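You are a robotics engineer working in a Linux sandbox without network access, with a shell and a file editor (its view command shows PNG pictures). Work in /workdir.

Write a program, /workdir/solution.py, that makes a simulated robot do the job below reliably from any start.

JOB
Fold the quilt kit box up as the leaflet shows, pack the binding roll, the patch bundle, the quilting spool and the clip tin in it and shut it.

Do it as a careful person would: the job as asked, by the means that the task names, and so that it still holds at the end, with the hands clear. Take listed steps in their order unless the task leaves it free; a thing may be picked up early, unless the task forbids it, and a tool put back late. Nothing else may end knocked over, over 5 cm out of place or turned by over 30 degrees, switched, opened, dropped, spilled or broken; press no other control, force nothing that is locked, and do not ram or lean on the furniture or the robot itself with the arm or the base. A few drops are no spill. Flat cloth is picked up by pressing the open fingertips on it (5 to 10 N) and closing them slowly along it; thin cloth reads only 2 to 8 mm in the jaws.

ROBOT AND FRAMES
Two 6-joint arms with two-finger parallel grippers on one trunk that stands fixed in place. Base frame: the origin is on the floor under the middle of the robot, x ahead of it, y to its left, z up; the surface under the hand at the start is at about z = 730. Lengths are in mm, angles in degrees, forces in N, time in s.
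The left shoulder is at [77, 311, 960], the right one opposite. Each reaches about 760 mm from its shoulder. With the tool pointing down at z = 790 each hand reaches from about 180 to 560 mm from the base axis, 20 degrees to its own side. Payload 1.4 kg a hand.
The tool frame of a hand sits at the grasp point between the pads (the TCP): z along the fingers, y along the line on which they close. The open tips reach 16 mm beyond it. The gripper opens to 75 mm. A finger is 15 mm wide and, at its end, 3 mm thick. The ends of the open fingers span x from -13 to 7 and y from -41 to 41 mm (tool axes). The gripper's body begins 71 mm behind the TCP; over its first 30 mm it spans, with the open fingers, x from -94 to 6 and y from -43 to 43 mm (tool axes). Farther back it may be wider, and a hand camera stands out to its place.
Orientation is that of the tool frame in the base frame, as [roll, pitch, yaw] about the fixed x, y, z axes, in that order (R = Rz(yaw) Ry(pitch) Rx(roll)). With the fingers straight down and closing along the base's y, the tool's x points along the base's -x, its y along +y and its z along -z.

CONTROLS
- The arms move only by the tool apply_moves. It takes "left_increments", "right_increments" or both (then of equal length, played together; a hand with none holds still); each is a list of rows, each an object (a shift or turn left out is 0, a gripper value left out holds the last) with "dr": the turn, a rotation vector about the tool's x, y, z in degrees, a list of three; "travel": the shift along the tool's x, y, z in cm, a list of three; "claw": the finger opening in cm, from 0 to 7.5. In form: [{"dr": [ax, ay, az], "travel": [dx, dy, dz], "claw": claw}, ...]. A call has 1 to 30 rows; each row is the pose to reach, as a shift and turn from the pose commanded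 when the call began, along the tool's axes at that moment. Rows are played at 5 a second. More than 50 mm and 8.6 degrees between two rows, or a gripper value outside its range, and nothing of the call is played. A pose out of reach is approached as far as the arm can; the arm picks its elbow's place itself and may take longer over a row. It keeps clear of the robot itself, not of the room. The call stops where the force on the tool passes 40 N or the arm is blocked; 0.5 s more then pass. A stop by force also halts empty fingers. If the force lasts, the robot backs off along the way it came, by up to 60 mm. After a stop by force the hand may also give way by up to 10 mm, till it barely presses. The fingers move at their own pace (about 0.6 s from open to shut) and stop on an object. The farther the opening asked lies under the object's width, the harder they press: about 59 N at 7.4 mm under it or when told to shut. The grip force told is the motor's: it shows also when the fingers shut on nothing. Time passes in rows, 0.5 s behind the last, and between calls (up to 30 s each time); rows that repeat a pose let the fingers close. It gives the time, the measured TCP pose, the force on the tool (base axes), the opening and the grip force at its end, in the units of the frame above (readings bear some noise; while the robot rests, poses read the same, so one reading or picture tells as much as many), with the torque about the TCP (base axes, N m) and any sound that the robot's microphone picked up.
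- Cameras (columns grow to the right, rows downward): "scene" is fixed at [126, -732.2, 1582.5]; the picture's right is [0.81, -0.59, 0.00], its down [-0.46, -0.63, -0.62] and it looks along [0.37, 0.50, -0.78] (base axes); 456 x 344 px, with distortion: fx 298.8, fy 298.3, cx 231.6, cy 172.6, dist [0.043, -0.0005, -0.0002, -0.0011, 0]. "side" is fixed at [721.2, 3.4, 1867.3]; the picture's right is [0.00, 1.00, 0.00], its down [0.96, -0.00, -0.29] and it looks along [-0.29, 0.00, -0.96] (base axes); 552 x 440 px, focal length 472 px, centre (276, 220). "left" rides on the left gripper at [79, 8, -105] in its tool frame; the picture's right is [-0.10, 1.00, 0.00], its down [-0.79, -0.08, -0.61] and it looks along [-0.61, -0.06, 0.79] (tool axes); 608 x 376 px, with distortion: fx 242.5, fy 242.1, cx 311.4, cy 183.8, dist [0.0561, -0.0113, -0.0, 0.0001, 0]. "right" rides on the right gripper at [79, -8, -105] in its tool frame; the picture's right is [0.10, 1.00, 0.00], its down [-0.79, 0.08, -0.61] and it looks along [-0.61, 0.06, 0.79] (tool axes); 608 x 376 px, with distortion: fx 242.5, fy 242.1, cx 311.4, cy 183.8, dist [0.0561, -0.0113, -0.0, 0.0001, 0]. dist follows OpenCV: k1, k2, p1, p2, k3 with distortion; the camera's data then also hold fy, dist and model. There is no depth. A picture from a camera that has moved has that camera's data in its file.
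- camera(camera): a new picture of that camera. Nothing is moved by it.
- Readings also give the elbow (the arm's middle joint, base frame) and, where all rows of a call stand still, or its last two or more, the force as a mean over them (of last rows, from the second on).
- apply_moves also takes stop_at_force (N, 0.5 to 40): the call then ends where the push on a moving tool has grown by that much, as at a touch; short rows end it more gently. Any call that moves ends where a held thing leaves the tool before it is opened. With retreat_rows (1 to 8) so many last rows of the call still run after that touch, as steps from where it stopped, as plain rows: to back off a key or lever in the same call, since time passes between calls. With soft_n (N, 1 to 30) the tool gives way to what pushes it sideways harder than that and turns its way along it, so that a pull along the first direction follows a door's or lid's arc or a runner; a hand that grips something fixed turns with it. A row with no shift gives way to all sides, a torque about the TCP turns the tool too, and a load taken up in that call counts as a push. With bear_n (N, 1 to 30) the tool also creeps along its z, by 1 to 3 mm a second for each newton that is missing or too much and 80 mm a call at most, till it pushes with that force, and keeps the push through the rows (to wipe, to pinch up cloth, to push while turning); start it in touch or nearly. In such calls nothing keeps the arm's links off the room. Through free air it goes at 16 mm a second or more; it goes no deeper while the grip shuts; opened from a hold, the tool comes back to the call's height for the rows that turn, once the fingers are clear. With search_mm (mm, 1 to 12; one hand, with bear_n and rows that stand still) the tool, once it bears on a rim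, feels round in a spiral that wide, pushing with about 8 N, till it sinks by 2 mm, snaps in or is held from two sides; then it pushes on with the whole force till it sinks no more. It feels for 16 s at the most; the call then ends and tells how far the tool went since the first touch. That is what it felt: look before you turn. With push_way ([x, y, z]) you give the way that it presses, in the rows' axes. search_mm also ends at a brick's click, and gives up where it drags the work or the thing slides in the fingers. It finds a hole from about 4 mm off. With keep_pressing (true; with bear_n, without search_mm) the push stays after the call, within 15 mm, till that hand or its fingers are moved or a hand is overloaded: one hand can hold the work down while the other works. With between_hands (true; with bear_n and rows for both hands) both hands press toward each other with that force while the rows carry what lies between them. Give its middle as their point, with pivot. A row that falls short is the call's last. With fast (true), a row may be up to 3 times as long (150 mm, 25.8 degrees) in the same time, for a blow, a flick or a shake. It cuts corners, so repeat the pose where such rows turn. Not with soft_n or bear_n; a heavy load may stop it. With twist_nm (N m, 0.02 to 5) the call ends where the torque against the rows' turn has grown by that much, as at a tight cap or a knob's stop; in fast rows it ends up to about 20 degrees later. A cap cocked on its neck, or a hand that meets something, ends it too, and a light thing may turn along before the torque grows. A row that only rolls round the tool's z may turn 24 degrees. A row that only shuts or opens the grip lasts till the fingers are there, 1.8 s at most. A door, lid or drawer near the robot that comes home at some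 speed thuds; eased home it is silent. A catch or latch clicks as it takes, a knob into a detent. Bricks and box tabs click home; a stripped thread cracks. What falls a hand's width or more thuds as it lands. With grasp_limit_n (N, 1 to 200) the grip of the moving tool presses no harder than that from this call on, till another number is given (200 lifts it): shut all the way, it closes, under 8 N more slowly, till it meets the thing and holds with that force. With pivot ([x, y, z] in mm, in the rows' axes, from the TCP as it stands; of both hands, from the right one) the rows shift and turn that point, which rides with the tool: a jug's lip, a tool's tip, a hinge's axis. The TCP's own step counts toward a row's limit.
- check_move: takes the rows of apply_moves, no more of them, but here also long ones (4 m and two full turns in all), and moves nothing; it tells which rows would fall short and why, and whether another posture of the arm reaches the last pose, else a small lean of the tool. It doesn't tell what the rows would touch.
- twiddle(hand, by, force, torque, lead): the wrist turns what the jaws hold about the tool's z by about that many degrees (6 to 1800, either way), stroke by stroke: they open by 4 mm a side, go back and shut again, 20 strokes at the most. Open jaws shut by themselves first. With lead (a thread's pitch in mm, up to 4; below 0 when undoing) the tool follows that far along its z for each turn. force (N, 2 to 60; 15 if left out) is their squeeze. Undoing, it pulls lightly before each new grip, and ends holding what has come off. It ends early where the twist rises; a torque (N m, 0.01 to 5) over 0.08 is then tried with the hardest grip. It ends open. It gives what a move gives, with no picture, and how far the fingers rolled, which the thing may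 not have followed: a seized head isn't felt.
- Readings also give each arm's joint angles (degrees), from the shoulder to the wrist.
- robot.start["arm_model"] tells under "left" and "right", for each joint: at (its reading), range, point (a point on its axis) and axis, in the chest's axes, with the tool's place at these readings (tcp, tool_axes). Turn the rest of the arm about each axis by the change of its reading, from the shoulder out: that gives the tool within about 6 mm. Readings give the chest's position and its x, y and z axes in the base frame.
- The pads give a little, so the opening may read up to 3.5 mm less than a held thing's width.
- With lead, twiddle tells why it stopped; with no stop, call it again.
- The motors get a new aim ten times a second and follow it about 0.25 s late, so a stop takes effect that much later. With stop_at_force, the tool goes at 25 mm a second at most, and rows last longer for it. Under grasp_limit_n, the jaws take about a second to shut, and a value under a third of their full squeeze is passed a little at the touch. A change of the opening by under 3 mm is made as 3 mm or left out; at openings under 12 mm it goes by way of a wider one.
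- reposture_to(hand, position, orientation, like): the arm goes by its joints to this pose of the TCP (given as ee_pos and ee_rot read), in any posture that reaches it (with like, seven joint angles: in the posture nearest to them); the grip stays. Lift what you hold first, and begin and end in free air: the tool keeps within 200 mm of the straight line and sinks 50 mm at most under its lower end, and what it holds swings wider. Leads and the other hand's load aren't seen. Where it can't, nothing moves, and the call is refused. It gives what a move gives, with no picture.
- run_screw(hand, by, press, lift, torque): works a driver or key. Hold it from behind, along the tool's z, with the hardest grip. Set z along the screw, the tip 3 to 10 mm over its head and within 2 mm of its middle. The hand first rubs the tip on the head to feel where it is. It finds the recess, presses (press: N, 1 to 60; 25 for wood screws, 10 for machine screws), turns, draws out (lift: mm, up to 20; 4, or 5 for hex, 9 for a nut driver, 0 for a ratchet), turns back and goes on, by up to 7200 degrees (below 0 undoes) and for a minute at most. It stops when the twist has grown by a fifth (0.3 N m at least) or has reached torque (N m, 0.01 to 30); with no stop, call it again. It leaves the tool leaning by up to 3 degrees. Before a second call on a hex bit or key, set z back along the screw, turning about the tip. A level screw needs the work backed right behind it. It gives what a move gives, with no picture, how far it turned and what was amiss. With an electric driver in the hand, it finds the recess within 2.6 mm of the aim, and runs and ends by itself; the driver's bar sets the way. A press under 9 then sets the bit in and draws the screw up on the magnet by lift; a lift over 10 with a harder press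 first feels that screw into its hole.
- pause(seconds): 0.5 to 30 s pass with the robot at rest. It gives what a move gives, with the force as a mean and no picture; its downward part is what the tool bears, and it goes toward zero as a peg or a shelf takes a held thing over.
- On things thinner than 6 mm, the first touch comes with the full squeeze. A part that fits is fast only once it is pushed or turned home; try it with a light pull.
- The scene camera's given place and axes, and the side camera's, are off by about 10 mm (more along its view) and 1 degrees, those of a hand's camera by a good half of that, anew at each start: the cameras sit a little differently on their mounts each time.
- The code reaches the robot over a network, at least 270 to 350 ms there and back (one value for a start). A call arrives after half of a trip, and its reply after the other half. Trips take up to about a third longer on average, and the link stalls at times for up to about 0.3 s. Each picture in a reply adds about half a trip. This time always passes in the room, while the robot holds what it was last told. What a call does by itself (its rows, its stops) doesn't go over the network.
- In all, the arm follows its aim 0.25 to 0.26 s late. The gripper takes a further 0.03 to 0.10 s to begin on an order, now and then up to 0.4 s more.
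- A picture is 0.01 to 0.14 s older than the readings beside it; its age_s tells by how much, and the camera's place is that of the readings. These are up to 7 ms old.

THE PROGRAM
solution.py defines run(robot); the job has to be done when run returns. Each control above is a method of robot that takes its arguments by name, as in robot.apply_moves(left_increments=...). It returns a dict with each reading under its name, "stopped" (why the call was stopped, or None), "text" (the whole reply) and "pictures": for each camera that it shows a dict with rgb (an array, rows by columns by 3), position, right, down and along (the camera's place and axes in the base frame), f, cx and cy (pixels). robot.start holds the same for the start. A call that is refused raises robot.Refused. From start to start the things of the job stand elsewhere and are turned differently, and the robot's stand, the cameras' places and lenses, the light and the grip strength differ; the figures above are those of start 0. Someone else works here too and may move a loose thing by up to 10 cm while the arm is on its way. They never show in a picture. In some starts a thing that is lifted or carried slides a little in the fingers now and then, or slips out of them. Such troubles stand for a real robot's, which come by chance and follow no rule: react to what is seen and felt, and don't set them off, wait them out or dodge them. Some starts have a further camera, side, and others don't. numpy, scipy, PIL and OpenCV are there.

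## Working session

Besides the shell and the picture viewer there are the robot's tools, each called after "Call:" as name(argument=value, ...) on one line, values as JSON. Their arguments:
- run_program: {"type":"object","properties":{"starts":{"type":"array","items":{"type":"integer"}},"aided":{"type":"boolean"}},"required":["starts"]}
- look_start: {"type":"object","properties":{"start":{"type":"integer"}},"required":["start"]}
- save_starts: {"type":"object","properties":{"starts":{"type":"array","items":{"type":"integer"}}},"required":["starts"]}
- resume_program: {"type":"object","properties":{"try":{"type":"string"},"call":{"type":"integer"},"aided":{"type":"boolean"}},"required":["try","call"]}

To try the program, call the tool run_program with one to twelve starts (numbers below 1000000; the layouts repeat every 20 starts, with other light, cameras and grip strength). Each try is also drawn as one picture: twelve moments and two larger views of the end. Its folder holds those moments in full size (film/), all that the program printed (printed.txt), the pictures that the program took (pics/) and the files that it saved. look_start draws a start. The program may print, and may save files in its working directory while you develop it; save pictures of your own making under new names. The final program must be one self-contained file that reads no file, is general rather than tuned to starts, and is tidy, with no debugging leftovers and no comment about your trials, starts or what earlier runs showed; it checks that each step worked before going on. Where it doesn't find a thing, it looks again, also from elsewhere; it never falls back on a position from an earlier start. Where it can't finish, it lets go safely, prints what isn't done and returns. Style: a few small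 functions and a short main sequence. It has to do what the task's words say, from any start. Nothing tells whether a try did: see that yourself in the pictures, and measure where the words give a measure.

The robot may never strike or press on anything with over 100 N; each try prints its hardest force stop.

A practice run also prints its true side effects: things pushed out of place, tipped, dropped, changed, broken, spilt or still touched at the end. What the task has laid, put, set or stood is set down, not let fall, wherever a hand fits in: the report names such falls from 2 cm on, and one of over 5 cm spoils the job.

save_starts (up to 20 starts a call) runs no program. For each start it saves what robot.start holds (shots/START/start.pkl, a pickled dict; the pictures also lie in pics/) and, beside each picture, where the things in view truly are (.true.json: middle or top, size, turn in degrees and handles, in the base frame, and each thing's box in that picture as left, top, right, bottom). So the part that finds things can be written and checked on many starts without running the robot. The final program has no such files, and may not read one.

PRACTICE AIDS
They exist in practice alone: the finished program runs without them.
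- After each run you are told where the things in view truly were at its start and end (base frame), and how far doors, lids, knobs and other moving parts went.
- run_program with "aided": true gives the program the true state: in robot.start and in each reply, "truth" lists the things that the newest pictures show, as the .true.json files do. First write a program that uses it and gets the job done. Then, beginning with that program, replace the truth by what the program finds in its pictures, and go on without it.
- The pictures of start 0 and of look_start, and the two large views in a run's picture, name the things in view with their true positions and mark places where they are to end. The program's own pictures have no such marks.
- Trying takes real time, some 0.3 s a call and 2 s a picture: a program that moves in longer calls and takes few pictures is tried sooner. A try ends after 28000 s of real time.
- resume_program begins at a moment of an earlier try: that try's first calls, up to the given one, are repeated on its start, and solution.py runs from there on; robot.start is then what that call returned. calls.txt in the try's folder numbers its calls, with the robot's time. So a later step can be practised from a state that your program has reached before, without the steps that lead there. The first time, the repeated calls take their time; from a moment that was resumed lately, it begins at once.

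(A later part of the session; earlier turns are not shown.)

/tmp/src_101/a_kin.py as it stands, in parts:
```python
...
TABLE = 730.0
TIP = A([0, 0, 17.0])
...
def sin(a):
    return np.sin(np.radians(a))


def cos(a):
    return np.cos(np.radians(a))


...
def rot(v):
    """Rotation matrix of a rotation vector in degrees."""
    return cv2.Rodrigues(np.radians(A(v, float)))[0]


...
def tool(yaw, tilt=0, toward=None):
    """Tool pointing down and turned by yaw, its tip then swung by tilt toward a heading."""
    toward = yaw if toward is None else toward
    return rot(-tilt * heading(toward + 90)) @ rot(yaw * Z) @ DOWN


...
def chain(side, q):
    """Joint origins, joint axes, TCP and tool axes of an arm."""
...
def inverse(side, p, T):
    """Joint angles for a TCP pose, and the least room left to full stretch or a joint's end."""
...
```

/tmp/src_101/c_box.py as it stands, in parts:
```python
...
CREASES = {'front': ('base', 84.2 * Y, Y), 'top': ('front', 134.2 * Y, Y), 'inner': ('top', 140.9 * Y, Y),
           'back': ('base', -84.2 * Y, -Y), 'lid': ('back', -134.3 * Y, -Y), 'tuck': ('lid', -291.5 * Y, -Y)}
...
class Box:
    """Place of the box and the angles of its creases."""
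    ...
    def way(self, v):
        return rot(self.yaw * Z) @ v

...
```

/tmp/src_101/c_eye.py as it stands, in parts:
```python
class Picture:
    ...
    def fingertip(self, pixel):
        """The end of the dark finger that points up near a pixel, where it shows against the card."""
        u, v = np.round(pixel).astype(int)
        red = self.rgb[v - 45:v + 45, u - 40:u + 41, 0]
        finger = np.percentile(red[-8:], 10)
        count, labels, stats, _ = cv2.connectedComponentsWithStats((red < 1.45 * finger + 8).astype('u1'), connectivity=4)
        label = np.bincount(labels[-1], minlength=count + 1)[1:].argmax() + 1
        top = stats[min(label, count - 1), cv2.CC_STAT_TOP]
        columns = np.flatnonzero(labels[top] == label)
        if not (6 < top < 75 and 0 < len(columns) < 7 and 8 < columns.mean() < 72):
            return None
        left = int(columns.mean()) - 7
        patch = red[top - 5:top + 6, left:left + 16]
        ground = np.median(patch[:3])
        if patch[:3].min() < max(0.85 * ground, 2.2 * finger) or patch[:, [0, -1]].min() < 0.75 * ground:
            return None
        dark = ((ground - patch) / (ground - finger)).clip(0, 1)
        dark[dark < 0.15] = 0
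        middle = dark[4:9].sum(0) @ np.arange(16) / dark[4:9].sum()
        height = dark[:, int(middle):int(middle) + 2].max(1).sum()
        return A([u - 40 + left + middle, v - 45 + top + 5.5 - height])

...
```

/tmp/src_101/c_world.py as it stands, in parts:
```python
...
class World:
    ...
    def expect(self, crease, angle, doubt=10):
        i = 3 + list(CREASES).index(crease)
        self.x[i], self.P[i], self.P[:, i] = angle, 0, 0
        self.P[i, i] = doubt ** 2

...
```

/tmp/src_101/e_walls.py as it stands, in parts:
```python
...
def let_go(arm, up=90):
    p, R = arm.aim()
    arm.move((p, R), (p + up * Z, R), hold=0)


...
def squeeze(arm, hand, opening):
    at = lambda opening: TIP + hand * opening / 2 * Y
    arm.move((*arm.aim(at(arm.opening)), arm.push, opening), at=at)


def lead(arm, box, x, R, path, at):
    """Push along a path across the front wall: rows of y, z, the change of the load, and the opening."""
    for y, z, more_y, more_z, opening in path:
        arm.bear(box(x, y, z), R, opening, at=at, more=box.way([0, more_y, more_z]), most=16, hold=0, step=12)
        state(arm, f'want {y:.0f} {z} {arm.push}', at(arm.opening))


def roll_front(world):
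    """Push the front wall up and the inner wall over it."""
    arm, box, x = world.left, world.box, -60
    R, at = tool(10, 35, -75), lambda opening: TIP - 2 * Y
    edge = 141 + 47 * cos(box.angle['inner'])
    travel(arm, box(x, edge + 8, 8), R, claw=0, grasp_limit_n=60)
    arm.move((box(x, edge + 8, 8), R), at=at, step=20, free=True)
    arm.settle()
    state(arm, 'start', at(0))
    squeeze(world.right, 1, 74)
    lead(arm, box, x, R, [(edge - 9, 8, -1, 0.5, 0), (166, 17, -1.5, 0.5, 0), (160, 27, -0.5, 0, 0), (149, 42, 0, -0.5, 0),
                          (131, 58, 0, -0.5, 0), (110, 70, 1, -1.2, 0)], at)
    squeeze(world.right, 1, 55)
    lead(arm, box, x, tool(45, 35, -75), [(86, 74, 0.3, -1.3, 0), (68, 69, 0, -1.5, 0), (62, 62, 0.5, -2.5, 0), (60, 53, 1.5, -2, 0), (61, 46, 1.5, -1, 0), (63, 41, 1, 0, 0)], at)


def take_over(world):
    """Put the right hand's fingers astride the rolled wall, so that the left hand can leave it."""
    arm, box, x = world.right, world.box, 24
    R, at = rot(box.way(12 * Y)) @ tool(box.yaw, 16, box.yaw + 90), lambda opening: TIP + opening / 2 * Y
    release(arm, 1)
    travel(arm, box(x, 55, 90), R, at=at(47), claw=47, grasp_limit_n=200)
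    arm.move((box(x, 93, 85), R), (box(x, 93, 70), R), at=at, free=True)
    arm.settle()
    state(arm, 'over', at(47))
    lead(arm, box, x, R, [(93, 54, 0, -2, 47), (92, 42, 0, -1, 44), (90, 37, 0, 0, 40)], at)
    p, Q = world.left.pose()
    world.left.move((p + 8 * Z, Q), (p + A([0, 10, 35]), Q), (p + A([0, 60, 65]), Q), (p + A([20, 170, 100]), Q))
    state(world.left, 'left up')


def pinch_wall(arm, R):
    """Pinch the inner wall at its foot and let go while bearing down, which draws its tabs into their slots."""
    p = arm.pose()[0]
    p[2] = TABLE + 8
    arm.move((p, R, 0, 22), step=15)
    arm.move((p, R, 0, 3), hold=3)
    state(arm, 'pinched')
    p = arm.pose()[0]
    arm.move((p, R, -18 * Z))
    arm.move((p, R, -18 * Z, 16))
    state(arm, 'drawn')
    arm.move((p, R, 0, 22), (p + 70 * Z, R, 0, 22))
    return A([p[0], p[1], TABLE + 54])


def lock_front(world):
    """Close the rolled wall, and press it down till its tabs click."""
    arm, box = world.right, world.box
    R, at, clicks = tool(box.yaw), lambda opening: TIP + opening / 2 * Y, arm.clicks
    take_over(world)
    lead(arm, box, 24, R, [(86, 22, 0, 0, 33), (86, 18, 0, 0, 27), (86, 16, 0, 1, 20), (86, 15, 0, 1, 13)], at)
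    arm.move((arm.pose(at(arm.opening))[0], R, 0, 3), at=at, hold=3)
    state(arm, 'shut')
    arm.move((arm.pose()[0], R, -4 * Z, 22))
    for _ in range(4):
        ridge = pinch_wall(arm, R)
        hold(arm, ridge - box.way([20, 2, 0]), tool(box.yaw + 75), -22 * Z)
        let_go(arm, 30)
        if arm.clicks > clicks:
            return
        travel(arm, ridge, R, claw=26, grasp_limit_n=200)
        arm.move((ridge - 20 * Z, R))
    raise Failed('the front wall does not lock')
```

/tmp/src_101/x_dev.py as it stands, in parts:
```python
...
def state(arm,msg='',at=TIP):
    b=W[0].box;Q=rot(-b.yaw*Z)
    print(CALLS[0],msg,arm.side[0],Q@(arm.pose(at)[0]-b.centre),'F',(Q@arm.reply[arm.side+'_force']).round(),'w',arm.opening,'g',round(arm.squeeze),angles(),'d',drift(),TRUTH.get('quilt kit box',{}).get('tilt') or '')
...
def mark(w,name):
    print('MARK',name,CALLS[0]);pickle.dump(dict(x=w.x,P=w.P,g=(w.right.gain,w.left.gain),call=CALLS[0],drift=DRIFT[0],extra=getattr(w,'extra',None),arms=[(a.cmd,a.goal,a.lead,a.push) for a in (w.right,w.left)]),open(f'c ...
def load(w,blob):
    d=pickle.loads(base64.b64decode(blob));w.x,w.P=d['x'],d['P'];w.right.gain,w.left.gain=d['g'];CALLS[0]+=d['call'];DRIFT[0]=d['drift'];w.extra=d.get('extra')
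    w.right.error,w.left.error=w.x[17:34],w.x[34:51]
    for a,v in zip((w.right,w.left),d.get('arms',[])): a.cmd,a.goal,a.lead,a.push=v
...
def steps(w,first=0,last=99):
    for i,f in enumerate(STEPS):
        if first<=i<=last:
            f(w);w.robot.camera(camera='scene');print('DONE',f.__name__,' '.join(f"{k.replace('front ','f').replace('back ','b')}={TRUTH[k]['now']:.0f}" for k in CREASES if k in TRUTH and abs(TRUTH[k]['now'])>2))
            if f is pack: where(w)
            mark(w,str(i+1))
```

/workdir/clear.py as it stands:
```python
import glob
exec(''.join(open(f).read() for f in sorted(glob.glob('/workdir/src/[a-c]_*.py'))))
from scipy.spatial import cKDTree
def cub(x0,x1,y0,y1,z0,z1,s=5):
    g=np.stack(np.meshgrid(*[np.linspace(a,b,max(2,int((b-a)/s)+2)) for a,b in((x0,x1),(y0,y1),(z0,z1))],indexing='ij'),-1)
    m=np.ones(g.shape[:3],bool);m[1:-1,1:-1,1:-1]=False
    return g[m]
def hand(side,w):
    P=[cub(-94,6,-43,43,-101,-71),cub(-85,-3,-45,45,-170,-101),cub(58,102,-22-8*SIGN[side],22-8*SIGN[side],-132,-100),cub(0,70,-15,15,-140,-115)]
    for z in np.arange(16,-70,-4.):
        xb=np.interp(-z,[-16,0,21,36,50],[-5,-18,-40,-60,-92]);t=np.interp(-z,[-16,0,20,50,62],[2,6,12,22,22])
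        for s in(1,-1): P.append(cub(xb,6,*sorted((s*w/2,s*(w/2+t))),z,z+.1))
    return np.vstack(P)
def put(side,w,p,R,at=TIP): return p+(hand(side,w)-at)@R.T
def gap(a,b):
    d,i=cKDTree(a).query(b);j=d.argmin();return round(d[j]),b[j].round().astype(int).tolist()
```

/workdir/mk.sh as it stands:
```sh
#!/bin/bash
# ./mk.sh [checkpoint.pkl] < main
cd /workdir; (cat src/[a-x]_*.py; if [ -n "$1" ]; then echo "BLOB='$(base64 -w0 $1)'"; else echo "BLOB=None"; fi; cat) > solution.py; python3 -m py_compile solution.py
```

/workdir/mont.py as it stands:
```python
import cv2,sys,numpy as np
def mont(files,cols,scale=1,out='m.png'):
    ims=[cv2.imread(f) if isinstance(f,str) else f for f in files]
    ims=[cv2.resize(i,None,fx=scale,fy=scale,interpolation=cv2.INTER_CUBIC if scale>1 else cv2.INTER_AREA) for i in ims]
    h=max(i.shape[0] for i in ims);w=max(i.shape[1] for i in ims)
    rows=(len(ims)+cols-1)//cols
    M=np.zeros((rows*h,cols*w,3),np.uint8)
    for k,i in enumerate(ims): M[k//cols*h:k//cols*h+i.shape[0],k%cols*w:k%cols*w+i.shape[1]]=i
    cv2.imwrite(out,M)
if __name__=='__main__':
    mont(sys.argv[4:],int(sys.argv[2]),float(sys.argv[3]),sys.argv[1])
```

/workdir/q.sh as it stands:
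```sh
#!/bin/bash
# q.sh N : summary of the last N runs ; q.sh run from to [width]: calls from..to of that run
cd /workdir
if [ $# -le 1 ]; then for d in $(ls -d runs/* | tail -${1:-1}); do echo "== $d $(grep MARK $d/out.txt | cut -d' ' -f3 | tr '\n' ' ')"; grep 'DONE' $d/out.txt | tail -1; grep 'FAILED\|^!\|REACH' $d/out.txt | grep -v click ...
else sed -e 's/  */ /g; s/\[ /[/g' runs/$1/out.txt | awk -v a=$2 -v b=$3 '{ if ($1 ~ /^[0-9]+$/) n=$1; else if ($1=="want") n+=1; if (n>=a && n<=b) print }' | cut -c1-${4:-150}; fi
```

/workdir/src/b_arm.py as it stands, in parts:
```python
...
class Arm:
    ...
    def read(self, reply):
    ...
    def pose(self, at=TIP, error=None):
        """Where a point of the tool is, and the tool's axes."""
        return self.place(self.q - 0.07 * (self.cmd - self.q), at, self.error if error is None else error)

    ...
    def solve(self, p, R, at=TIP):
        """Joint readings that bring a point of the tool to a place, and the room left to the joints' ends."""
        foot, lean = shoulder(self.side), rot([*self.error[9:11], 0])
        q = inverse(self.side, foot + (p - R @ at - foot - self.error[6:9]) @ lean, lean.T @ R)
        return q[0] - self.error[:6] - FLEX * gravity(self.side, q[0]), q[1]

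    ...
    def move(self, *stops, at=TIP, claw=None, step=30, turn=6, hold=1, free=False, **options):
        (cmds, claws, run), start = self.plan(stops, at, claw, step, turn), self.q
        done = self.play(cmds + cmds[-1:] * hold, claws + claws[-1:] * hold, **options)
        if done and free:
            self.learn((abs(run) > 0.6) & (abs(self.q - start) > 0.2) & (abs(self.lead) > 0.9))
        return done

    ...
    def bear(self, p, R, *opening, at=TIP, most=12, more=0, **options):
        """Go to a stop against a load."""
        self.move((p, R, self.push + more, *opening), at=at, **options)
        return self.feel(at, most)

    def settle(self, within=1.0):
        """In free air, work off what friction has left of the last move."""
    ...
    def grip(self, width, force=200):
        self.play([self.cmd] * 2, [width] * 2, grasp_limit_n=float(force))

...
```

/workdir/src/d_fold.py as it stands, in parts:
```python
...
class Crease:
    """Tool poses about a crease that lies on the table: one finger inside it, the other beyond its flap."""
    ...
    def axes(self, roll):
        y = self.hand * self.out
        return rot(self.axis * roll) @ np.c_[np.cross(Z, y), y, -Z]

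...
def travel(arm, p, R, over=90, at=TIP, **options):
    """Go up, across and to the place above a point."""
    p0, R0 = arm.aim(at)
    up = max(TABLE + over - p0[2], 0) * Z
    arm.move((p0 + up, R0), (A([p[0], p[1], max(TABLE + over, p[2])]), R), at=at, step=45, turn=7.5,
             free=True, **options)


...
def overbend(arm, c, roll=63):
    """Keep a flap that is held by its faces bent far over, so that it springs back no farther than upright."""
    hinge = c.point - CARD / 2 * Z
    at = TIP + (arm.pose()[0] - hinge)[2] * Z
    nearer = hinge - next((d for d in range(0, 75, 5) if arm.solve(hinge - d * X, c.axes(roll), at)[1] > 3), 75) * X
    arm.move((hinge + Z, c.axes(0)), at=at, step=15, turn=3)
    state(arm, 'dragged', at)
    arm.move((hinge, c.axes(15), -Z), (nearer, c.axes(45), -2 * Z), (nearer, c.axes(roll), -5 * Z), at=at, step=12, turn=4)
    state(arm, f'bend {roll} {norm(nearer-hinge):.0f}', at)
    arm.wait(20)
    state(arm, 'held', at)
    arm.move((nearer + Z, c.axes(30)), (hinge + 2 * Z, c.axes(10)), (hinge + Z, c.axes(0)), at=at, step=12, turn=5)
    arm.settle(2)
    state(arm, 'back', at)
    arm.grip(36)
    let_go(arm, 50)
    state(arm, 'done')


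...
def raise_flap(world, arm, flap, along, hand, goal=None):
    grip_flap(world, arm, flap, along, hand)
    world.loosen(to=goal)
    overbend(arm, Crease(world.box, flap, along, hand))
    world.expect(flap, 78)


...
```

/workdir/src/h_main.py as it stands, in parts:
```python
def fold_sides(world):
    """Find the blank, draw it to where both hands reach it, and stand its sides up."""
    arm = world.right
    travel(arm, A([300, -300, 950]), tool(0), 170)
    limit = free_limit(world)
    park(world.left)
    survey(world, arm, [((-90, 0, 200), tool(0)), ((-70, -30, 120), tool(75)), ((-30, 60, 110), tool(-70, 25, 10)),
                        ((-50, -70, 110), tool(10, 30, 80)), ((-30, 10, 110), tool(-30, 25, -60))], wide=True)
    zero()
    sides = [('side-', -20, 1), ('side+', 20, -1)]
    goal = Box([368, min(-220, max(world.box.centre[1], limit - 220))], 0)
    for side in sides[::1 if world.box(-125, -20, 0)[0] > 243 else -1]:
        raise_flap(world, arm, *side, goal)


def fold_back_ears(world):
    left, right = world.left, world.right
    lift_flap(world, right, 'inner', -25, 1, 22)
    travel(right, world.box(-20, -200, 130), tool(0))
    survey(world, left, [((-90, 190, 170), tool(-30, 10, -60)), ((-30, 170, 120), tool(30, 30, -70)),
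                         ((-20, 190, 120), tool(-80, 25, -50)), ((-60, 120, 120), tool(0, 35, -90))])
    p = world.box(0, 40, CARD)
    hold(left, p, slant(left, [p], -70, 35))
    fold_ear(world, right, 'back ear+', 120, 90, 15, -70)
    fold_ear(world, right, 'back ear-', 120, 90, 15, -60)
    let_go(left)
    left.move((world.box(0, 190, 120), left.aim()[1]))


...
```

View /workdir/runs/102_start3/v097.jpg

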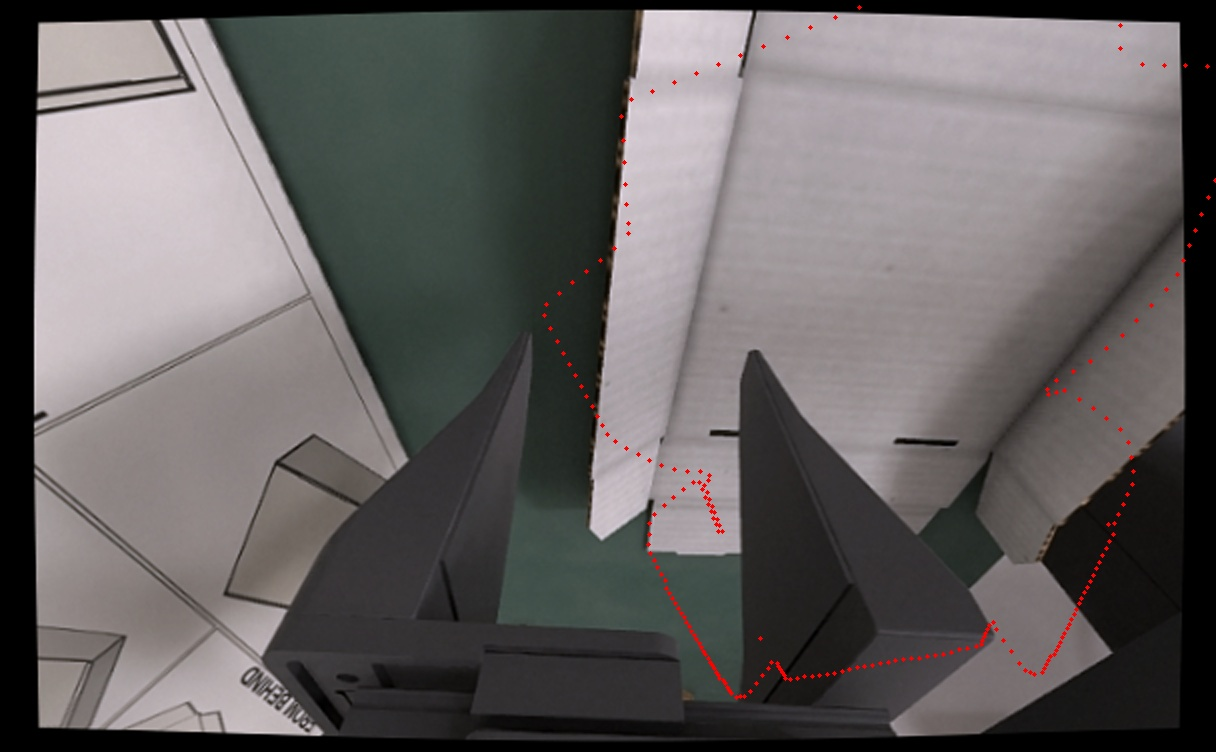

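```bash
cd /workdir && cat > t.py <<'E'
import glob
exec(''.join(open(f).read() for f in sorted(glob.glob('/workdir/src/[a-d]_*.py'))))
np.set_printoptions(precision=0,suppress=True,linewidth=170)
at=TIP+25*Z
for flap,al,hand,ys in (('side+',20,-1,(-220,-280)),('side+',20,1,(-220,-280)),('wing+',0,1,(-150,-185)),('wing+',0,-1,(-150,-185)),('wing-',0,-1,(-150,-185))):
 for y in ys:
  o=[]
  for x in ((368,400,430) if '+' in flap else (368,330,300)):
    c=Crease(Box([x,y],0),flap,al,hand)
    R=c.axes(62);q,room=inverse('right',c.point-R@at,R);o.append(f"{q} {room:.0f} {chain('right',q)[0][3][[0,2]]}")
  print(flap,hand,y,*o)
E
python3 t.py; grep '^! 102' runs/102_start16/out.txt | cut -c1-250; grep '^! 59' runs/102_start11/out.txt | cut -c1-250; ./q.sh 102_start11 68 110 110 | grep -v look; python3 - <<'E'
import json,glob
for s in range(20):
    L={}
    for f in glob.glob(f'/workdir/shots/{s}/**/*.true.json',recursive=True):
        d=json.load(open(f))
        for t in (d if isinstance(d,list) else d.get('things',[])): L[t['name']]=t
    if s==0: print([k for k in L if 'kit box' not in k])
    for k in L:
        if 'leaf' in k or 'sheet' in k: print(s,L['quilt kit box']['centre'][:2],L[k]['centre'],L[k].get('yaw'),L[k].get('size'))
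E
```

```text
side+ -1 -220 [ 26.  54. 153. -86. 112. -77.] 2 [220. 868.] [ 23.  53. 146. -79. 110. -79.] 9 [250. 868.] [ 20.  53. 140. -73. 108. -80.] 15 [279. 867.]
side+ -1 -280 [ 11.  57. 156. -95. 100. -85.] -7 [214. 866.] [ 10.  54. 150. -86.  99. -85.] 2 [245. 866.] [  9.  53. 144. -79.  98. -86.] 9 [275. 866.]
side+ 1 -220 [  4.  58. 157. -97.  94.  92.] -9 [212. 866.] [  4.  55. 151. -87.  93.  92.] 1 [244. 866.] [  3.  53. 144. -80.  93.  92.] 8 [274. 866.]
side+ 1 -280 [-11.  57. 156. -95.  80.  85.] -7 [214. 866.] [-10.  54. 150. -86.  81.  85.] 2 [245. 866.] [ -9.  53. 144. -79.  82.  86.] 9 [275. 866.]
wing+ 1 -150 [-30.  53. 151. -83.  64.  75.] 5 [219. 870.] [-27.  53. 145. -77.  67.  77.] 11 [248. 869.] [-24.  53. 139. -72.  69.  78.] 16 [277. 868.]
wing+ 1 -185 [-37.  52. 147. -76.  58.  71.] 12 [224. 872.] [-33.  52. 141. -71.  61.  73.] 17 [253. 870.] [-30.  53. 136. -67.  64.  75.] 21 [280. 870.]
wing+ -1 -150 [-10.  58. 157. -97.  82. -95.] -9 [209. 866.] [ -8.  55. 151. -88.  83. -94.] 0 [240. 866.] [ -7.  53. 145. -80.  83. -94.] 8 [270. 866.]
wing+ -1 -185 [-18.  56. 156. -93.  74. -99.] -5 [212. 867.] [-16.  54. 150. -85.  76. -98.] 3 [243. 867.] [-14.  53. 143. -78.  77. -97.] 10 [272. 866.]
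wing- -1 -150 [-17.  79.  60. 102. 105.  82.] -14 [525. 867.] [-19.  71.  77.  92. 106.  81.] -4 [486. 867.] [-20.  67.  88.  86. 108.  80.] 2 [455. 867.]
wing- -1 -185 [-22.  82.  53. 105. 109.  80.] -17 [523. 868.] [-24.  74.  72.  95. 111.  78.] -7 [484. 868.] [-25.  69.  83.  88. 112.  77.] 0 [453. 868.]
! 102 right ["right hand out of reach, approached as far as the arm can: row 15 (row 15: the arm would meet the robot's body; short by 5.0 mm and 3.0 degrees)"]
! 59 right ["right hand out of reach, approached as far as the arm can: row 16 (row 16: the arm would meet the robot's body; short by 27.0 mm and 5.0 degrees)"]
! 73 right ["right hand out of reach, approached as far as the arm can: row 5 (row 5: the arm would meet the r
74 pinch r [-93. -20.5 4.1] F [-8. 0. 23.] w 49.6 g 14 d [-3.2 -0.3 0.3] 
77 roll 48 r [-96.3 -21. 7.2] F [-9. 1. 19.] w 45.6 g 10 side-=53 d [-3.2 0.7 0.3] 
! 85 right ["right hand out of reach, approached as far as the arm can: row 5 (row 5: the arm would meet the r
86 pinch r [-93.6 -18.3 4. ] F [-9. 3. 23.] w 45.6 g 10 side-=23 d [-4.2 1.1 -0. ] 
! 87 right ['stopped in row 7 (right hand): the force on the tool passed its limit at 40 N (the readings are f
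87 roll 16 r [-95.4 -18.4 5.3] F [3. 2. 2.] w 42.2 g 7 side-=42 d [-4.2 1.1 -0. ] 
! 95 right ["right hand out of reach, approached as far as the arm can: row 6 (row 6: the arm would meet the r
96 pinch r [-95.7 -19.8 2.4] F [-10. 3. 29.] w 44.8 g 15 side-=23 d [-4.1 1.4 -0.1] 
99 roll 48 r [-95.2 -19.8 7.3] F [-8. 0. 20.] w 41.2 g 11 side-=77 d [-4.1 1.4 0.3] 
! 107 right ['stopped in row 11 (right hand): the held thing left the tool; the commanded pose is now the meas
109 clamp 40 r [-88.7 -22.3 28.4] F [-4. 0. 2.] w 2.0 g 56 side-=89 d [2.6 1.3 0.1] 
110 dragged r [-91.3 -22.6 1.3] F [-1. -0. -4.] w 2.0 g 56 d [0.4 2.3 0.7] 
! 111 right ['the right forearm leant on something, up to 5 N']
['binding roll', 'patch bundle', 'quilting spool', 'clip tin']
```

```bash
cd /workdir && python3 - <<'E'
s=open('src/d_fold.py').read()
s=s.replace("""    nearer = hinge - next((d for d in range(0, 75, 5) if arm.solve(hinge - d * X, c.axes(roll), at)[1] > 3), 75) * X
""","""    shift = next((d for d in range(0, 80, 5) if arm.solve(hinge + d * c.out, c.axes(roll), at)[1] > 2), 80)
    nearer = hinge + shift * c.out
""").replace("roll=63","roll=62")
s=s.replace("    world.expect(flap, 78)\n","""    world.expect(flap, 88, 2)
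    for ear in (name for name, (parent, _, _) in CREASES.items() if parent == flap):
        world.expect(ear, -16, 8)
""")
open('src/d_fold.py','w').write(s)
s=open('src/c_eye.py').read()
s=s.replace("""        dark[dark < 0.15] = 0
""","""        dark[dark < 0.15] = 0
        if not dark[4:9].any():
            return None
""")
open('src/c_eye.py','w').write(s)
s=open('src/e_walls.py').read()
a=s.index('def roll_front');b=s.index('def take_over')
s=s[:a]+'''def roll_front(world):
    """Push the front wall up and the inner wall over it, till a push from straight above holds both."""
    arm, box, at = world.left, world.box, TIP - 2 * Y
    start, R = box(-60, 200, 7), tool(10, 35, -75)
    travel(arm, start, R, claw=0, grasp_limit_n=60)
    arm.move((start, R), at=at, step=20, free=True)
    arm.settle()
    state(arm, 'start', at)
    squeeze(world.right, 1, 74)
    path = [(181, 7, -1, 0), (173, 9, -4, 0), (169, 16, -4.5, 1), (165, 25, -3.5, 2)]
    path += [(84 + 83 * cos(a), 1.5 + 83 * sin(a), -2.3 * sin(a), 2.3 * cos(a)) for a in range(28, 101, 12)]
    path += [(82.5 + 31 * cos(a), 58 + 31 * sin(a), *force) for a, force in
             ((135, (-3.5, -2.5)), (152, (-3, -5)), (170, (-1.5, -6)), (188, (0, -6.5)), (203, (0, -7)), (203, (0, -7)))]
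    load = np.zeros(3)
    for i, (y, z, *force) in enumerate(path):
        if i == 10:
            squeeze(world.right, 1, 53)
        R, more, load = tool(np.interp(i, [4, 10], [10, 45]), 35, -75), box.way([0, *force]) - load, box.way([0, *force])
        short = arm.bear(box(-60, y, z), R, at=at, more=more, most=14, hold=0, step=12)
        state(arm, f'want {y:.0f} {z:.0f} {arm.push}', at)


'''+s[b:]
s=s.replace("""at=at(47), claw=47""","""at=at(44), claw=44""").replace("at(47))","at(44))").replace("[(93, 54, 0, -2, 47), (92, 42, 0, -1, 44)","[(93, 54, 0, -2, 44), (92, 42, 0, -1, 42)")
open('src/e_walls.py','w').write(s)
s=open('src/h_main.py').read()
s=s.replace("Box([368, min(-220","Box([371, min(-220").replace("'inner', -25, 1, 22)","'inner', -25, 1, 28)").replace("('side+', 20, -1)]","('side+', 5, -1)]")
open('src/h_main.py','w').write(s)
E
sed -i 's/else sed -e .s\/  \*\/ \/g; s\/\\\[ \/\[\/g./else sed -e '"'"'s\/  *\/ \/g; s\/\\[ \/[\/g; s\/front ear\/fe\/g; s\/back ear\/be\/g; s\/\\. \/ \/g; s\/\\.\\]\/]\/g'"'"'/' q.sh; tail -1 q.sh
./mk.sh runs/102_start16/ck_3.pkl <<E
def main(w): steps(w,3)
E
```

```text
else sed -e 's/  */ /g; s/\[ /[/g; s/front ear/fe/g; s/back ear/be/g; s/\. / /g; s/\.\]/]/g' runs/$1/out.txt | awk -v a=$2 -v b=$3 '{ if ($1 ~ /^[0-9]+$/) n=$1; else if ($1=="want") n+=1; if (n>=a && n<=b) print }' | cut -c1-${4:-150}; fi
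```

Call:
resume_program(try="102_start16", call=230, aided=true)

```text
start 16: the program ran to its end; ended at 570 s after 51 calls; force stops 0; side effects: kit box front is still touched; kit box inner is still touched; picture: runs/103_start16/film.png
truly, at the start (base frame, mm): quilt kit box middle [431.0, -170.0, 731.0], turned 176.0 degrees; binding roll middle [299.0, 189.0, 753.0], turned -90.0 degrees; quilt kit box inside top [431.0, -172.0, 733.0], turned 176.0 degrees; patch bundle middle [423.0, 125.0, 749.0], turned -86.0 degrees; quilting spool middle [326.0, 117.0, 755.0], turned -90.0 degrees; clip tin middle [401.0, 195.0, 747.0], turned -93.0 degrees; quilt kit box right front ear middle [321.0, -52.0, 731.0], turned to -0.0 degrees (shut 90.0, open 0.0); quilt kit box right side middle [313.0, -161.0, 731.0], turned to 0.0 degrees (shut 90.0, open 0.0); parts board middle [361.0, 157.0, 734.0], turned -90.0 degrees; quilt kit box front wall middle [439.0, -61.0, 731.0], turned to -0.0 degrees (shut 90.0, open 0.0); quilt kit box right back ear middle [305.0, -270.0, 731.0], turned to 0.0 degrees (shut 90.0, open 0.0); quilt kit box wall top middle [441.0, -33.0, 731.0], turned to -0.0 degrees (shut 90.0, open 0.0); quilt kit box inner wall middle [444.0, -5.0, 731.0], turned to -0.0 degrees (shut 90.0, open 0.0); quilt kit box back wall middle [423.0, -279.0, 731.0], turned to -0.0 degrees (shut 90.0, open 0.0); quilt kit box right lid wing middle [307.0, -378.0, 731.0], turned to 0.0 degrees (shut 90.0, open 0.0); quilt kit box left front ear middle [558.0, -69.0, 731.0], turned to -0.0 degrees (shut 90.0, open 0.0)
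truly, at the end (base frame, mm): quilt kit box middle [426.0, -199.0, 738.0], turned -107.0 degrees; binding roll middle [299.0, 189.0, 753.0], turned -90.0 degrees; quilt kit box inside top [428.0, -199.0, 739.0], turned -107.0 degrees; patch bundle middle [423.0, 125.0, 749.0], turned -86.0 degrees; quilting spool middle [326.0, 117.0, 755.0], turned -90.0 degrees; clip tin middle [401.0, 195.0, 747.0], turned -93.0 degrees; quilt kit box front wall middle [348.0, -174.0, 768.0], turned to 90.5 degrees (shut 90.0, open 0.0); quilt kit box inner wall middle [354.0, -176.0, 771.0], turned to 119.3 degrees (shut 90.0, open 0.0); quilt kit box left front ear middle [370.0, -113.0, 768.0], turned to 90.0 degrees (shut 90.0, open 0.0); quilt kit box wall top middle [353.0, -176.0, 794.0], turned to 60.2 degrees (shut 90.0, open 0.0); quilt kit box right front ear middle [332.0, -238.0, 769.0], turned to 90.0 degrees (shut 90.0, open 0.0); quilt kit box left side middle [456.0, -109.0, 762.0], turned to 88.0 degrees (shut 90.0, open 0.0); quilt kit box right side middle [400.0, -289.0, 763.0], turned to 88.1 degrees (shut 90.0, open 0.0); quilt kit box left back ear middle [535.0, -160.0, 757.0], turned to 67.6 degrees (shut 90.0, open 0.0); quilt kit box back wall middle [531.0, -231.0, 733.0], turned to 5.8 degrees (shut 90.0, open 0.0); quilt kit box right back ear middle [493.0, -289.0, 758.0], turned to 73.5 degrees (shut 90.0, open 0.0)
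truly, parts that move: quilt kit box right front ear turns from 90 (shut) to 0 (open) degrees: -0 at the start, -41.8 to 163.2 on the way, 90 at the end; quilt kit box right side turns from 90 (shut) to 0 (open) degrees: 0 at the start, 0 to 151.4 on the way, 88.1 at the end; quilt kit box front wall turns from 90 (shut) to 0 (open) degrees: -0 at the start, -0.1 to 90.6 on the way, 90.5 at the end; quilt kit box right back ear turns from 90 (shut) to 0 (open) degrees: 0 at the start, -42.2 to 145.7 on the way, 73.5 at the end; quilt kit box wall top turns from 90 (shut) to 0 (open) degrees: -0 at the start, -0.3 to 60.2 on the way, 60.2 at the end; quilt kit box inner wall turns from 90 (shut) to 0 (open) degrees: -0 at the start, -0 to 128.3 on the way, 119.3 at the end; quilt kit box back wall turns from 90 (shut) to 0 (open) degrees: -0 at the start, -0.9 to 5.9 on the way, 5.8 at the end; quilt kit box right lid wing turns from 90 (shut) to 0 (open) degrees: 0 at the start, 0 to 0.2 on the way, 0.2 at the end
FAILED the box gives way under the finger
```

```bash
cd /workdir && ./q.sh 103_start16 230 290 165 | sed 's/ F \[[^]]*\]//; s/w 0.0 g 1[0-9]//'
```

```text
233 start l [-60.1 199.8 7.9]  inner=22 side-=86 fe-=84 be-=74 side+=85 fe+=83 be+=68 d [-7.3 2.3 -0.6] 
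235 want 181 7 [0 -1.9 -1.1] l [-58.7 182.2 9.2]  d [-7.3 2.3 -0.1] 
236 want 173 9 [0.2 -7.6 -3 ] l [-59.7 182.6 7.7]  d [-7.3 2.3 -0.1] 
237 want 169 16 [0.6 -8.4 -1 ] l [-67.5 176.4 7.8]  d [-9.3 -1.7 1.6] 
238 want 165 25 [1 -6.8 -0.2] l [-62.4 160.7 28.1]  front=2 top=8 inner=41 d [-9.3 -1.7 1.6] 
239 want 157 40 [0.9 -2.4 1 ] l [-60.3 149.8 42.3]  front=12 d [-9.3 -1.7 1.6] 
240 want 148 55 [0.6 -1.9 2.1] l [-59.9 148.2 50.1]  front=18 inner=38 d [-9.3 -1.7 1.6] 
241 want 135 67 [0.5 -2 2.1] l [-59.5 135.3 65.6]  front=31 d [-9.3 -1.7 1.6] 
242 want 120 76 [0.3 -2 1.6] l [-58 117.8 78.8]  front=45 d [-9.3 -1.7 1.6] 
243 want 104 82 [0.2 -2.8 -0.4] l [-55 99.7 93.1]  front=56 d [-9.3 -1.7 1.6] 
244 want 87 84 [0.2 -3.1 -1.3] l [-59.1 85.8 87.2]  front=68 fe-=86 fe+=86 d [-9.3 -1.7 1.6] 
246 want 70 83 [0.2 -2.8 -2 ] l [-58.8 66.8 86.8]  front=80 fe-=88 side+=90 fe+=89 d [-8.3 -1.7 1.6] 
247 want 61 80 [0 -3.2 -4.1] l [-58.4 55.3 84.7]  front=88 d [-9.3 -1.7 1.6] 
248 want 55 73 [-0.4 -1.3 -5.9] l [-58.1 49.9 75 ]  front=90 top=12 inner=46 fe-=90 d [-9.3 -1.7 1.6] 
249 want 52 63 [-0.4 0.4 -7.6] l [-58.1 46.7 71.4]  top=15 inner=54 d [-9.3 -1.7 1.6] 
250 want 52 54 [-0.9 3.4 -7.2] l [-57.2 46.7 55.7]  inner=100 d [-9.3 -1.7 1.6] 
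251 want 54 46 [-1.1 3.9 -8.3] l [-55.9 46.9 55.9]  top=13 d [-9.3 -1.7 1.6] 
252 want 54 46 [-1.4 4.3 -9 ] l [-55.8 47.1 55.8]  d [-9.3 -1.7 1.6] 
257 over r [23.4 93.6 69.5] w 43.7 g 0 d [-8.3 -1.7 1.6] 
258 want 93 54 [-0.3 0 -2.8] r [26.5 94.2 57.6] w 43.7 g 0 inner=110 side+=87 d [-8.3 -1.7 1.6] 
259 want 92 42 [-0.2 0.1 -4.3] r [23.7 93.3 44 ] w 43.7 g 0 inner=125 d [-8.3 -1.7 1.6] 
260 want 90 37 [-0.2 0.6 -4.7] r [23.3 87.3 38 ] w 39.8 g 0 d [-8.3 -1.7 1.6] 
261 left up l [-29.4 217.6 155.5]  inner=128 d [-9.3 -1.7 1.6] 
! 262 right ['stopped in row 4 (right hand): the held thing left the tool; the commanded pose is now the measured one']
263 want 86 22 [0.1 0.8 -4.4] r [20.1 83.5 20.5] w 33.1 g 1 top=15 d [-10.3 0.3 1 ] 
264 want 86 18 [0.4 1.4 -5.3] r [20.3 81.5 20 ] w 26.1 g 7 top=24 d [-11.3 -1.7 0.4] 
! 265 right ['stopped in row 1 (right hand): the held thing left the tool; the commanded pose is now the measured one']
266 want 86 16 [0.6 1.7 -5 ] r [21.5 83.9 17.5] w 20.3 g 2 top=39 inner=123 d [-11.3 0.3 -0.1] 
! 267 right ['stopped in row 1 (right hand): the held thing left the tool; the commanded pose is now the measured one']
268 want 86 15 [0.8 1.8 -4.3] r [22.5 85.9 15.9] w 12.9 g 3 top=52 inner=120 side-=88 d [-10.3 3.3 -0.6] 
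269 shut r [23.5 84.3 15.9] w 8.2 g 44 top=57 inner=122 d [-10.3 6.3 -0.8] 1
272 pinched r [25.9 85.6 12.6] w 8.2 g 43 d [-8.3 7.3 -0.8] 1
274 drawn r [25.5 86.4 3.6] w 16.0 g 0 top=55 inner=120 d [-8.3 9.3 -0.6] 
281 hold r [-17 79.1 16 ] w 8.6 g 39 top=60 back=6 d [43.7 32.3 71.9] 4
FAILED the box gives way under the finger
```

```bash
cd /workdir && cat lg.py; python3 - <<'E'
import pickle,numpy as np
L=pickle.load(open('runs/103_start16/log.pkl','rb'))
for e in L[-14:]:
    o=e['o'];T={t['name'][14:]:t for t in o.get('truth',[])}
    print(o['right_ee_pos'],np.round(o['right_ee_rot']),o['right_force'],o['right_opening'],o['right_gripper_force'],T[''].get('centre'),T['']['yaw'],T[''].get('tilt'),[T[k]['now'] for k in ('front wall','wall top','inner wall') if k in T])
E
ls runs/103_start16/film; python3 mont.py m.png 3 1 $(ls runs/103_start16/film/* | tail -5 | head -3)
```

```text
import pickle,sys,glob,numpy as np
np.set_printoptions(precision=1,suppress=True,linewidth=200)
d=sorted(glob.glob('runs/*'))[-int(sys.argv[1])];L=pickle.load(open(d+'/log.pkl','rb'));keys=sys.argv[2].split(',')
for i,e in enumerate(L):
    o=e['o'];t={x['name'][14:]:x for x in o.get('truth') or []}
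    print(i,e['side'][0],round(o['clock'],1),'L',np.array(o['left_ee_pos']),np.array(o['left_force']).round(),'R',np.array(o['right_ee_pos']),np.array(o['right_force']).round(),o['right_opening'],[t[k]['now'] if k in t else None for k in keys],{k:v for k,v in o.items() if 'sound' in k or 'heard' in k})
[396.0, -144.7, 760.3] [ 180.    1. -178.] [-6.9, -4.6, 5.8] 12.9 2.8 [401.0, 195.0, 747.0] -93.0 0 [90.4, 52.4, 120.5]
[396.4, -140.3, 761.1] [ 180.    1. -178.] [-6.1, -4.0, 1.9] 8.2 43.8 [401.0, 195.0, 747.0] -93.0 0 [90.6, 57.1, 122.2]
[396.4, -140.9, 758.6] [-180.    1. -178.] [-5.8, -2.8, 4.8] 22.2 1.2 [401.0, 195.0, 747.0] -93.0 0 [89.5, 44.8, 116.6]
[396.9, -141.0, 758.1] [-180.    1. -178.] [-0.7, -1.7, 5.6] 22.2 0.9 [401.0, 195.0, 747.0] -93.0 0 [89.5, 44.8, 116.8]
[398.2, -139.4, 756.9] [ 180.    1. -178.] [0.6, -0.4, 4.6] 8.2 42.8 [401.0, 195.0, 747.0] -93.0 0 [90.6, 57.4, 121.9]
[397.7, -139.3, 755.5] [ 180.    1. -178.] [-3.1, -1.5, 13.8] 8.2 42.8 [401.0, 195.0, 747.0] -93.0 0 [90.6, 58.0, 121.4]
[397.4, -138.7, 747.3] [-180.    1. -178.] [-3.5, -2.2, 10.6] 16.0 0.1 [401.0, 195.0, 747.0] -93.0 0 [90.3, 54.6, 119.5]
[401.5, -138.2, 824.9] [-180.    2. -178.] [-0.2, -0.3, -4.4] 22.2 2.3 [401.0, 195.0, 747.0] -93.0 0 [89.6, 46.8, 116.5]
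[376.4, -147.0, 830.8] [-179.   -1. -105.] [6.9, 3.3, -1.3] 8.6 37.8 [401.0, 195.0, 747.0] -93.0 0 [90.5, 59.4, 120.1]
[378.6, -145.6, 806.5] [-179.   -1. -105.] [0.9, -1.4, 2.3] 8.6 37.9 [401.0, 195.0, 747.0] -93.0 0 [90.5, 59.6, 119.9]
[379.9, -143.7, 806.1] [-178.    0. -104.] [4.8, 1.0, -0.7] 8.6 37.9 [401.0, 195.0, 747.0] -93.0 0 [90.5, 59.6, 119.8]
[380.0, -142.9, 804.8] [-178.    0. -104.] [7.9, 2.5, -0.9] 8.6 37.7 [401.0, 195.0, 747.0] -93.0 0 [90.5, 59.7, 119.8]
[378.4, -142.3, 805.2] [-179.    0. -104.] [-1.6, -2.8, -4.3] 8.6 38.0 [401.0, 195.0, 747.0] -93.0 0 [90.5, 59.8, 119.7]
[357.2, -144.7, 760.6] [ 176.   -0. -104.] [1.0, -0.7, 3.8] 8.6 39.0 [401.0, 195.0, 747.0] -93.0 0 [90.5, 60.2, 119.4]
00_0s.png
01_24s.png
02_52s.png
03_80s.png
04_102s.png
05_147s.png
06_188s.png
07_251s.png
08_312s.png
09_405s.png
10_486s.png
11_570s.png
```

```bash
cd /workdir
cat > t.py <<'E'
exec(open('clear.py').read())
box=Box([371,-220],0)
for xl in (-60,-72):
  for ly in (45,20):
    L=put('left',0,box(xl,50,52),tool(ly,35,-75),TIP-2*Y)
    for xr in (-25,-35):
      o=[]
      for lean in (22,28):
        for roll in (16,24):
          R=rot(box.way(lean*Y))@tool(0,roll,90)
          o.append(min(gap(L,put('right',44,box(xr,93,z),R,TIP+22*Y)) for z in (85,60,37)))
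      print(xl,ly,xr,o)
for y in (-220,-280):
  for lean in (22,28): print(inverse('right',Box([371,y],0)(-30,81,30),rot(lean*Y)@tool(0))[1])
E
python3 t.py; python3 - <<'E'
import cv2
im=cv2.imread('/workdir/runs/103_start16/film/11_570s.png');print(im.shape)
E
```

```text
-60 45 -25 [(2, [344, -125, 817]), (2, [344, -126, 817]), (2, [345, -125, 817]), (2, [345, -126, 818])]
-60 45 -35 [(1, [334, -126, 826]), (0, [338, -132, 811]), (1, [331, -125, 819]), (1, [331, -126, 819])]
-60 20 -25 [(0, [376, -125, 843]), (1, [357, -128, 825]), (1, [357, -129, 823]), (1, [341, -127, 819])]
-60 20 -35 [(0, [347, -139, 832]), (0, [354, -137, 875]), (0, [362, -126, 826]), (0, [349, -131, 827])]
-72 45 -25 [(8, [341, -125, 819]), (8, [341, -126, 819]), (8, [341, -125, 819]), (8, [341, -126, 819])]
-72 45 -35 [(1, [331, -125, 819]), (1, [331, -126, 819]), (2, [331, -125, 819]), (2, [331, -126, 819])]
-72 20 -25 [(0, [367, -125, 871]), (1, [355, -129, 840]), (0, [347, -131, 829]), (0, [348, -134, 832])]
-72 20 -35 [(1, [350, -126, 826]), (1, [338, -127, 815]), (1, [339, -126, 824]), (1, [338, -127, 815])]
26.394800393951513
18.384568788689492
29.005175402750325
21.176988105745764
(400, 640, 3)
```

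View /workdir/runs/103_start16/film/11_570s.png

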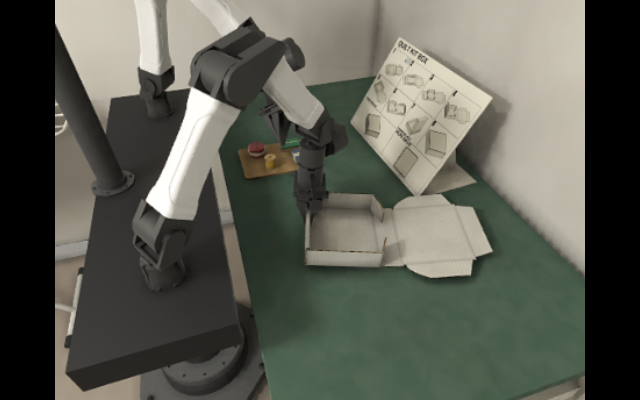

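```bash
cd /workdir && cat > t.py <<'E'
exec(open('clear.py').read())
box=Box([371,-220],0)
R=rot(box.way(25*Y))@tool(0,18,90)
P=np.vstack([put('right',44,box(-24,93,z),R,TIP+22*Y) for z in (85,60,37)])
for tw in (-75,-55,-40):
  for tilt in (35,42):
    o=[]
    for ly in (-165,-135,-100,-60,10,45,55):
      Q=tool(ly,tilt,tw);p=box(-70,50,52)
      q,room=inverse('left',p-Q@TIP,Q)
      L=put('left',0,p,Q,TIP-2*Y)
      o.append((ly,gap(L,P)[0],int(room),int(L[:,0].min())))
    print(tw,tilt,o)
E
python3 t.py
```

```text
-75 35 [(-165, 22, 20, 182), (-135, 18, 50, 182), (-100, 1, 75, 213), (-60, 0, 73, 221), (10, 0, 50, 174), (45, 7, 15, 183), (55, 14, 5, 192)]
-75 42 [(-165, 29, 20, 178), (-135, 28, 50, 177), (-100, 1, 71, 207), (-60, 1, 74, 220), (10, 1, 49, 171), (45, 12, 14, 178), (55, 15, 4, 187)]
-55 35 [(-165, 30, 20, 153), (-135, 27, 50, 151), (-100, 2, 74, 179), (-60, 1, 74, 201), (10, 1, 49, 153), (45, 13, 14, 158), (55, 19, 4, 166)]
-55 42 [(-165, 30, 20, 146), (-135, 29, 49, 142), (-100, 12, 72, 167), (-60, 1, 73, 193), (10, 6, 49, 148), (45, 17, 14, 151), (55, 24, 4, 158)]
-40 35 [(-165, 30, 21, 137), (-135, 28, 51, 135), (-100, 11, 70, 160), (-60, 0, 71, 184), (10, 13, 48, 142), (45, 22, 14, 146), (55, 25, 3, 153)]
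-40 42 [(-165, 31, 20, 128), (-135, 30, 50, 124), (-100, 23, 66, 147), (-60, 1, 68, 171), (10, 22, 49, 136), (45, 25, 14, 137), (55, 29, 4, 144)]
```

```bash
cd /workdir && python3 - <<'E'
s=open('src/e_walls.py').read()
s=s.replace("world.left, world.box, TIP - 2 * Y\n    start, R = box(-60, 200, 7), tool(10, 35, -75)","world.left, world.box, TIP + 2 * Y\n    start, R = box(-60, 200, 7), tool(-165, 38, -75)")
s=s.replace("R, more, load = tool(np.interp(i, [4, 10], [10, 45]), 35, -75), box.way","more, load = box.way")
s=s.replace("world.right, world.box, 24\n    R, at = rot(box.way(12 * Y))","world.right, world.box, -24\n    R, at = rot(box.way(22 * Y))")
a=s.index('def pinch_wall')
s=s[:a]+'''def lock_front(world):
    """Close the rolled wall between the fingers, and press on its ridge with the palm till the tabs click."""
    arm, box = world.right, world.box
    R, at, clicks = tool(box.yaw, -18), lambda opening: TIP + opening / 2 * Y, arm.clicks
    lead(arm, box, -24, R, [(86, 28, 0, 0, 33), (86, 26, 0, 1, 27), (86, 26, 0, 1, 20), (86, 26, 0, 1, 13)], at)
    p = arm.pose(at(arm.opening))[0]
    arm.move((p, R), at=at(10), claw=0, hold=6, grasp_limit_n=20)
    state(arm, 'shut')
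    mark(world, 'shut')
    for force in (10, 16, 20, 24, 27, 30, 33):
        p[2] = max(arm.pose()[0][2] - 2, TABLE + 8)
        arm.move((p, R, -force * Z), at=at(10), hold=3)
        state(arm, f'palm {force}')
        if arm.clicks > clicks:
            break
    arm.move((*arm.pose(), 0, 30))
    state(arm, 'open')
    arm.grip(50)
    let_go(arm, 70)
    state(arm, 'up')
'''
open('src/e_walls.py','w').write(s)
s=open('src/h_main.py').read()
s=s.replace("    roll_front(world)\n","    roll_front(world)\n    take_over(world)\n    mark(world, 'over')\n")
open('src/h_main.py','w').write(s)
E
./mk.sh runs/102_start16/ck_3.pkl <<E
def main(w): steps(w,3,3)
E
```

```text
(no output)
```

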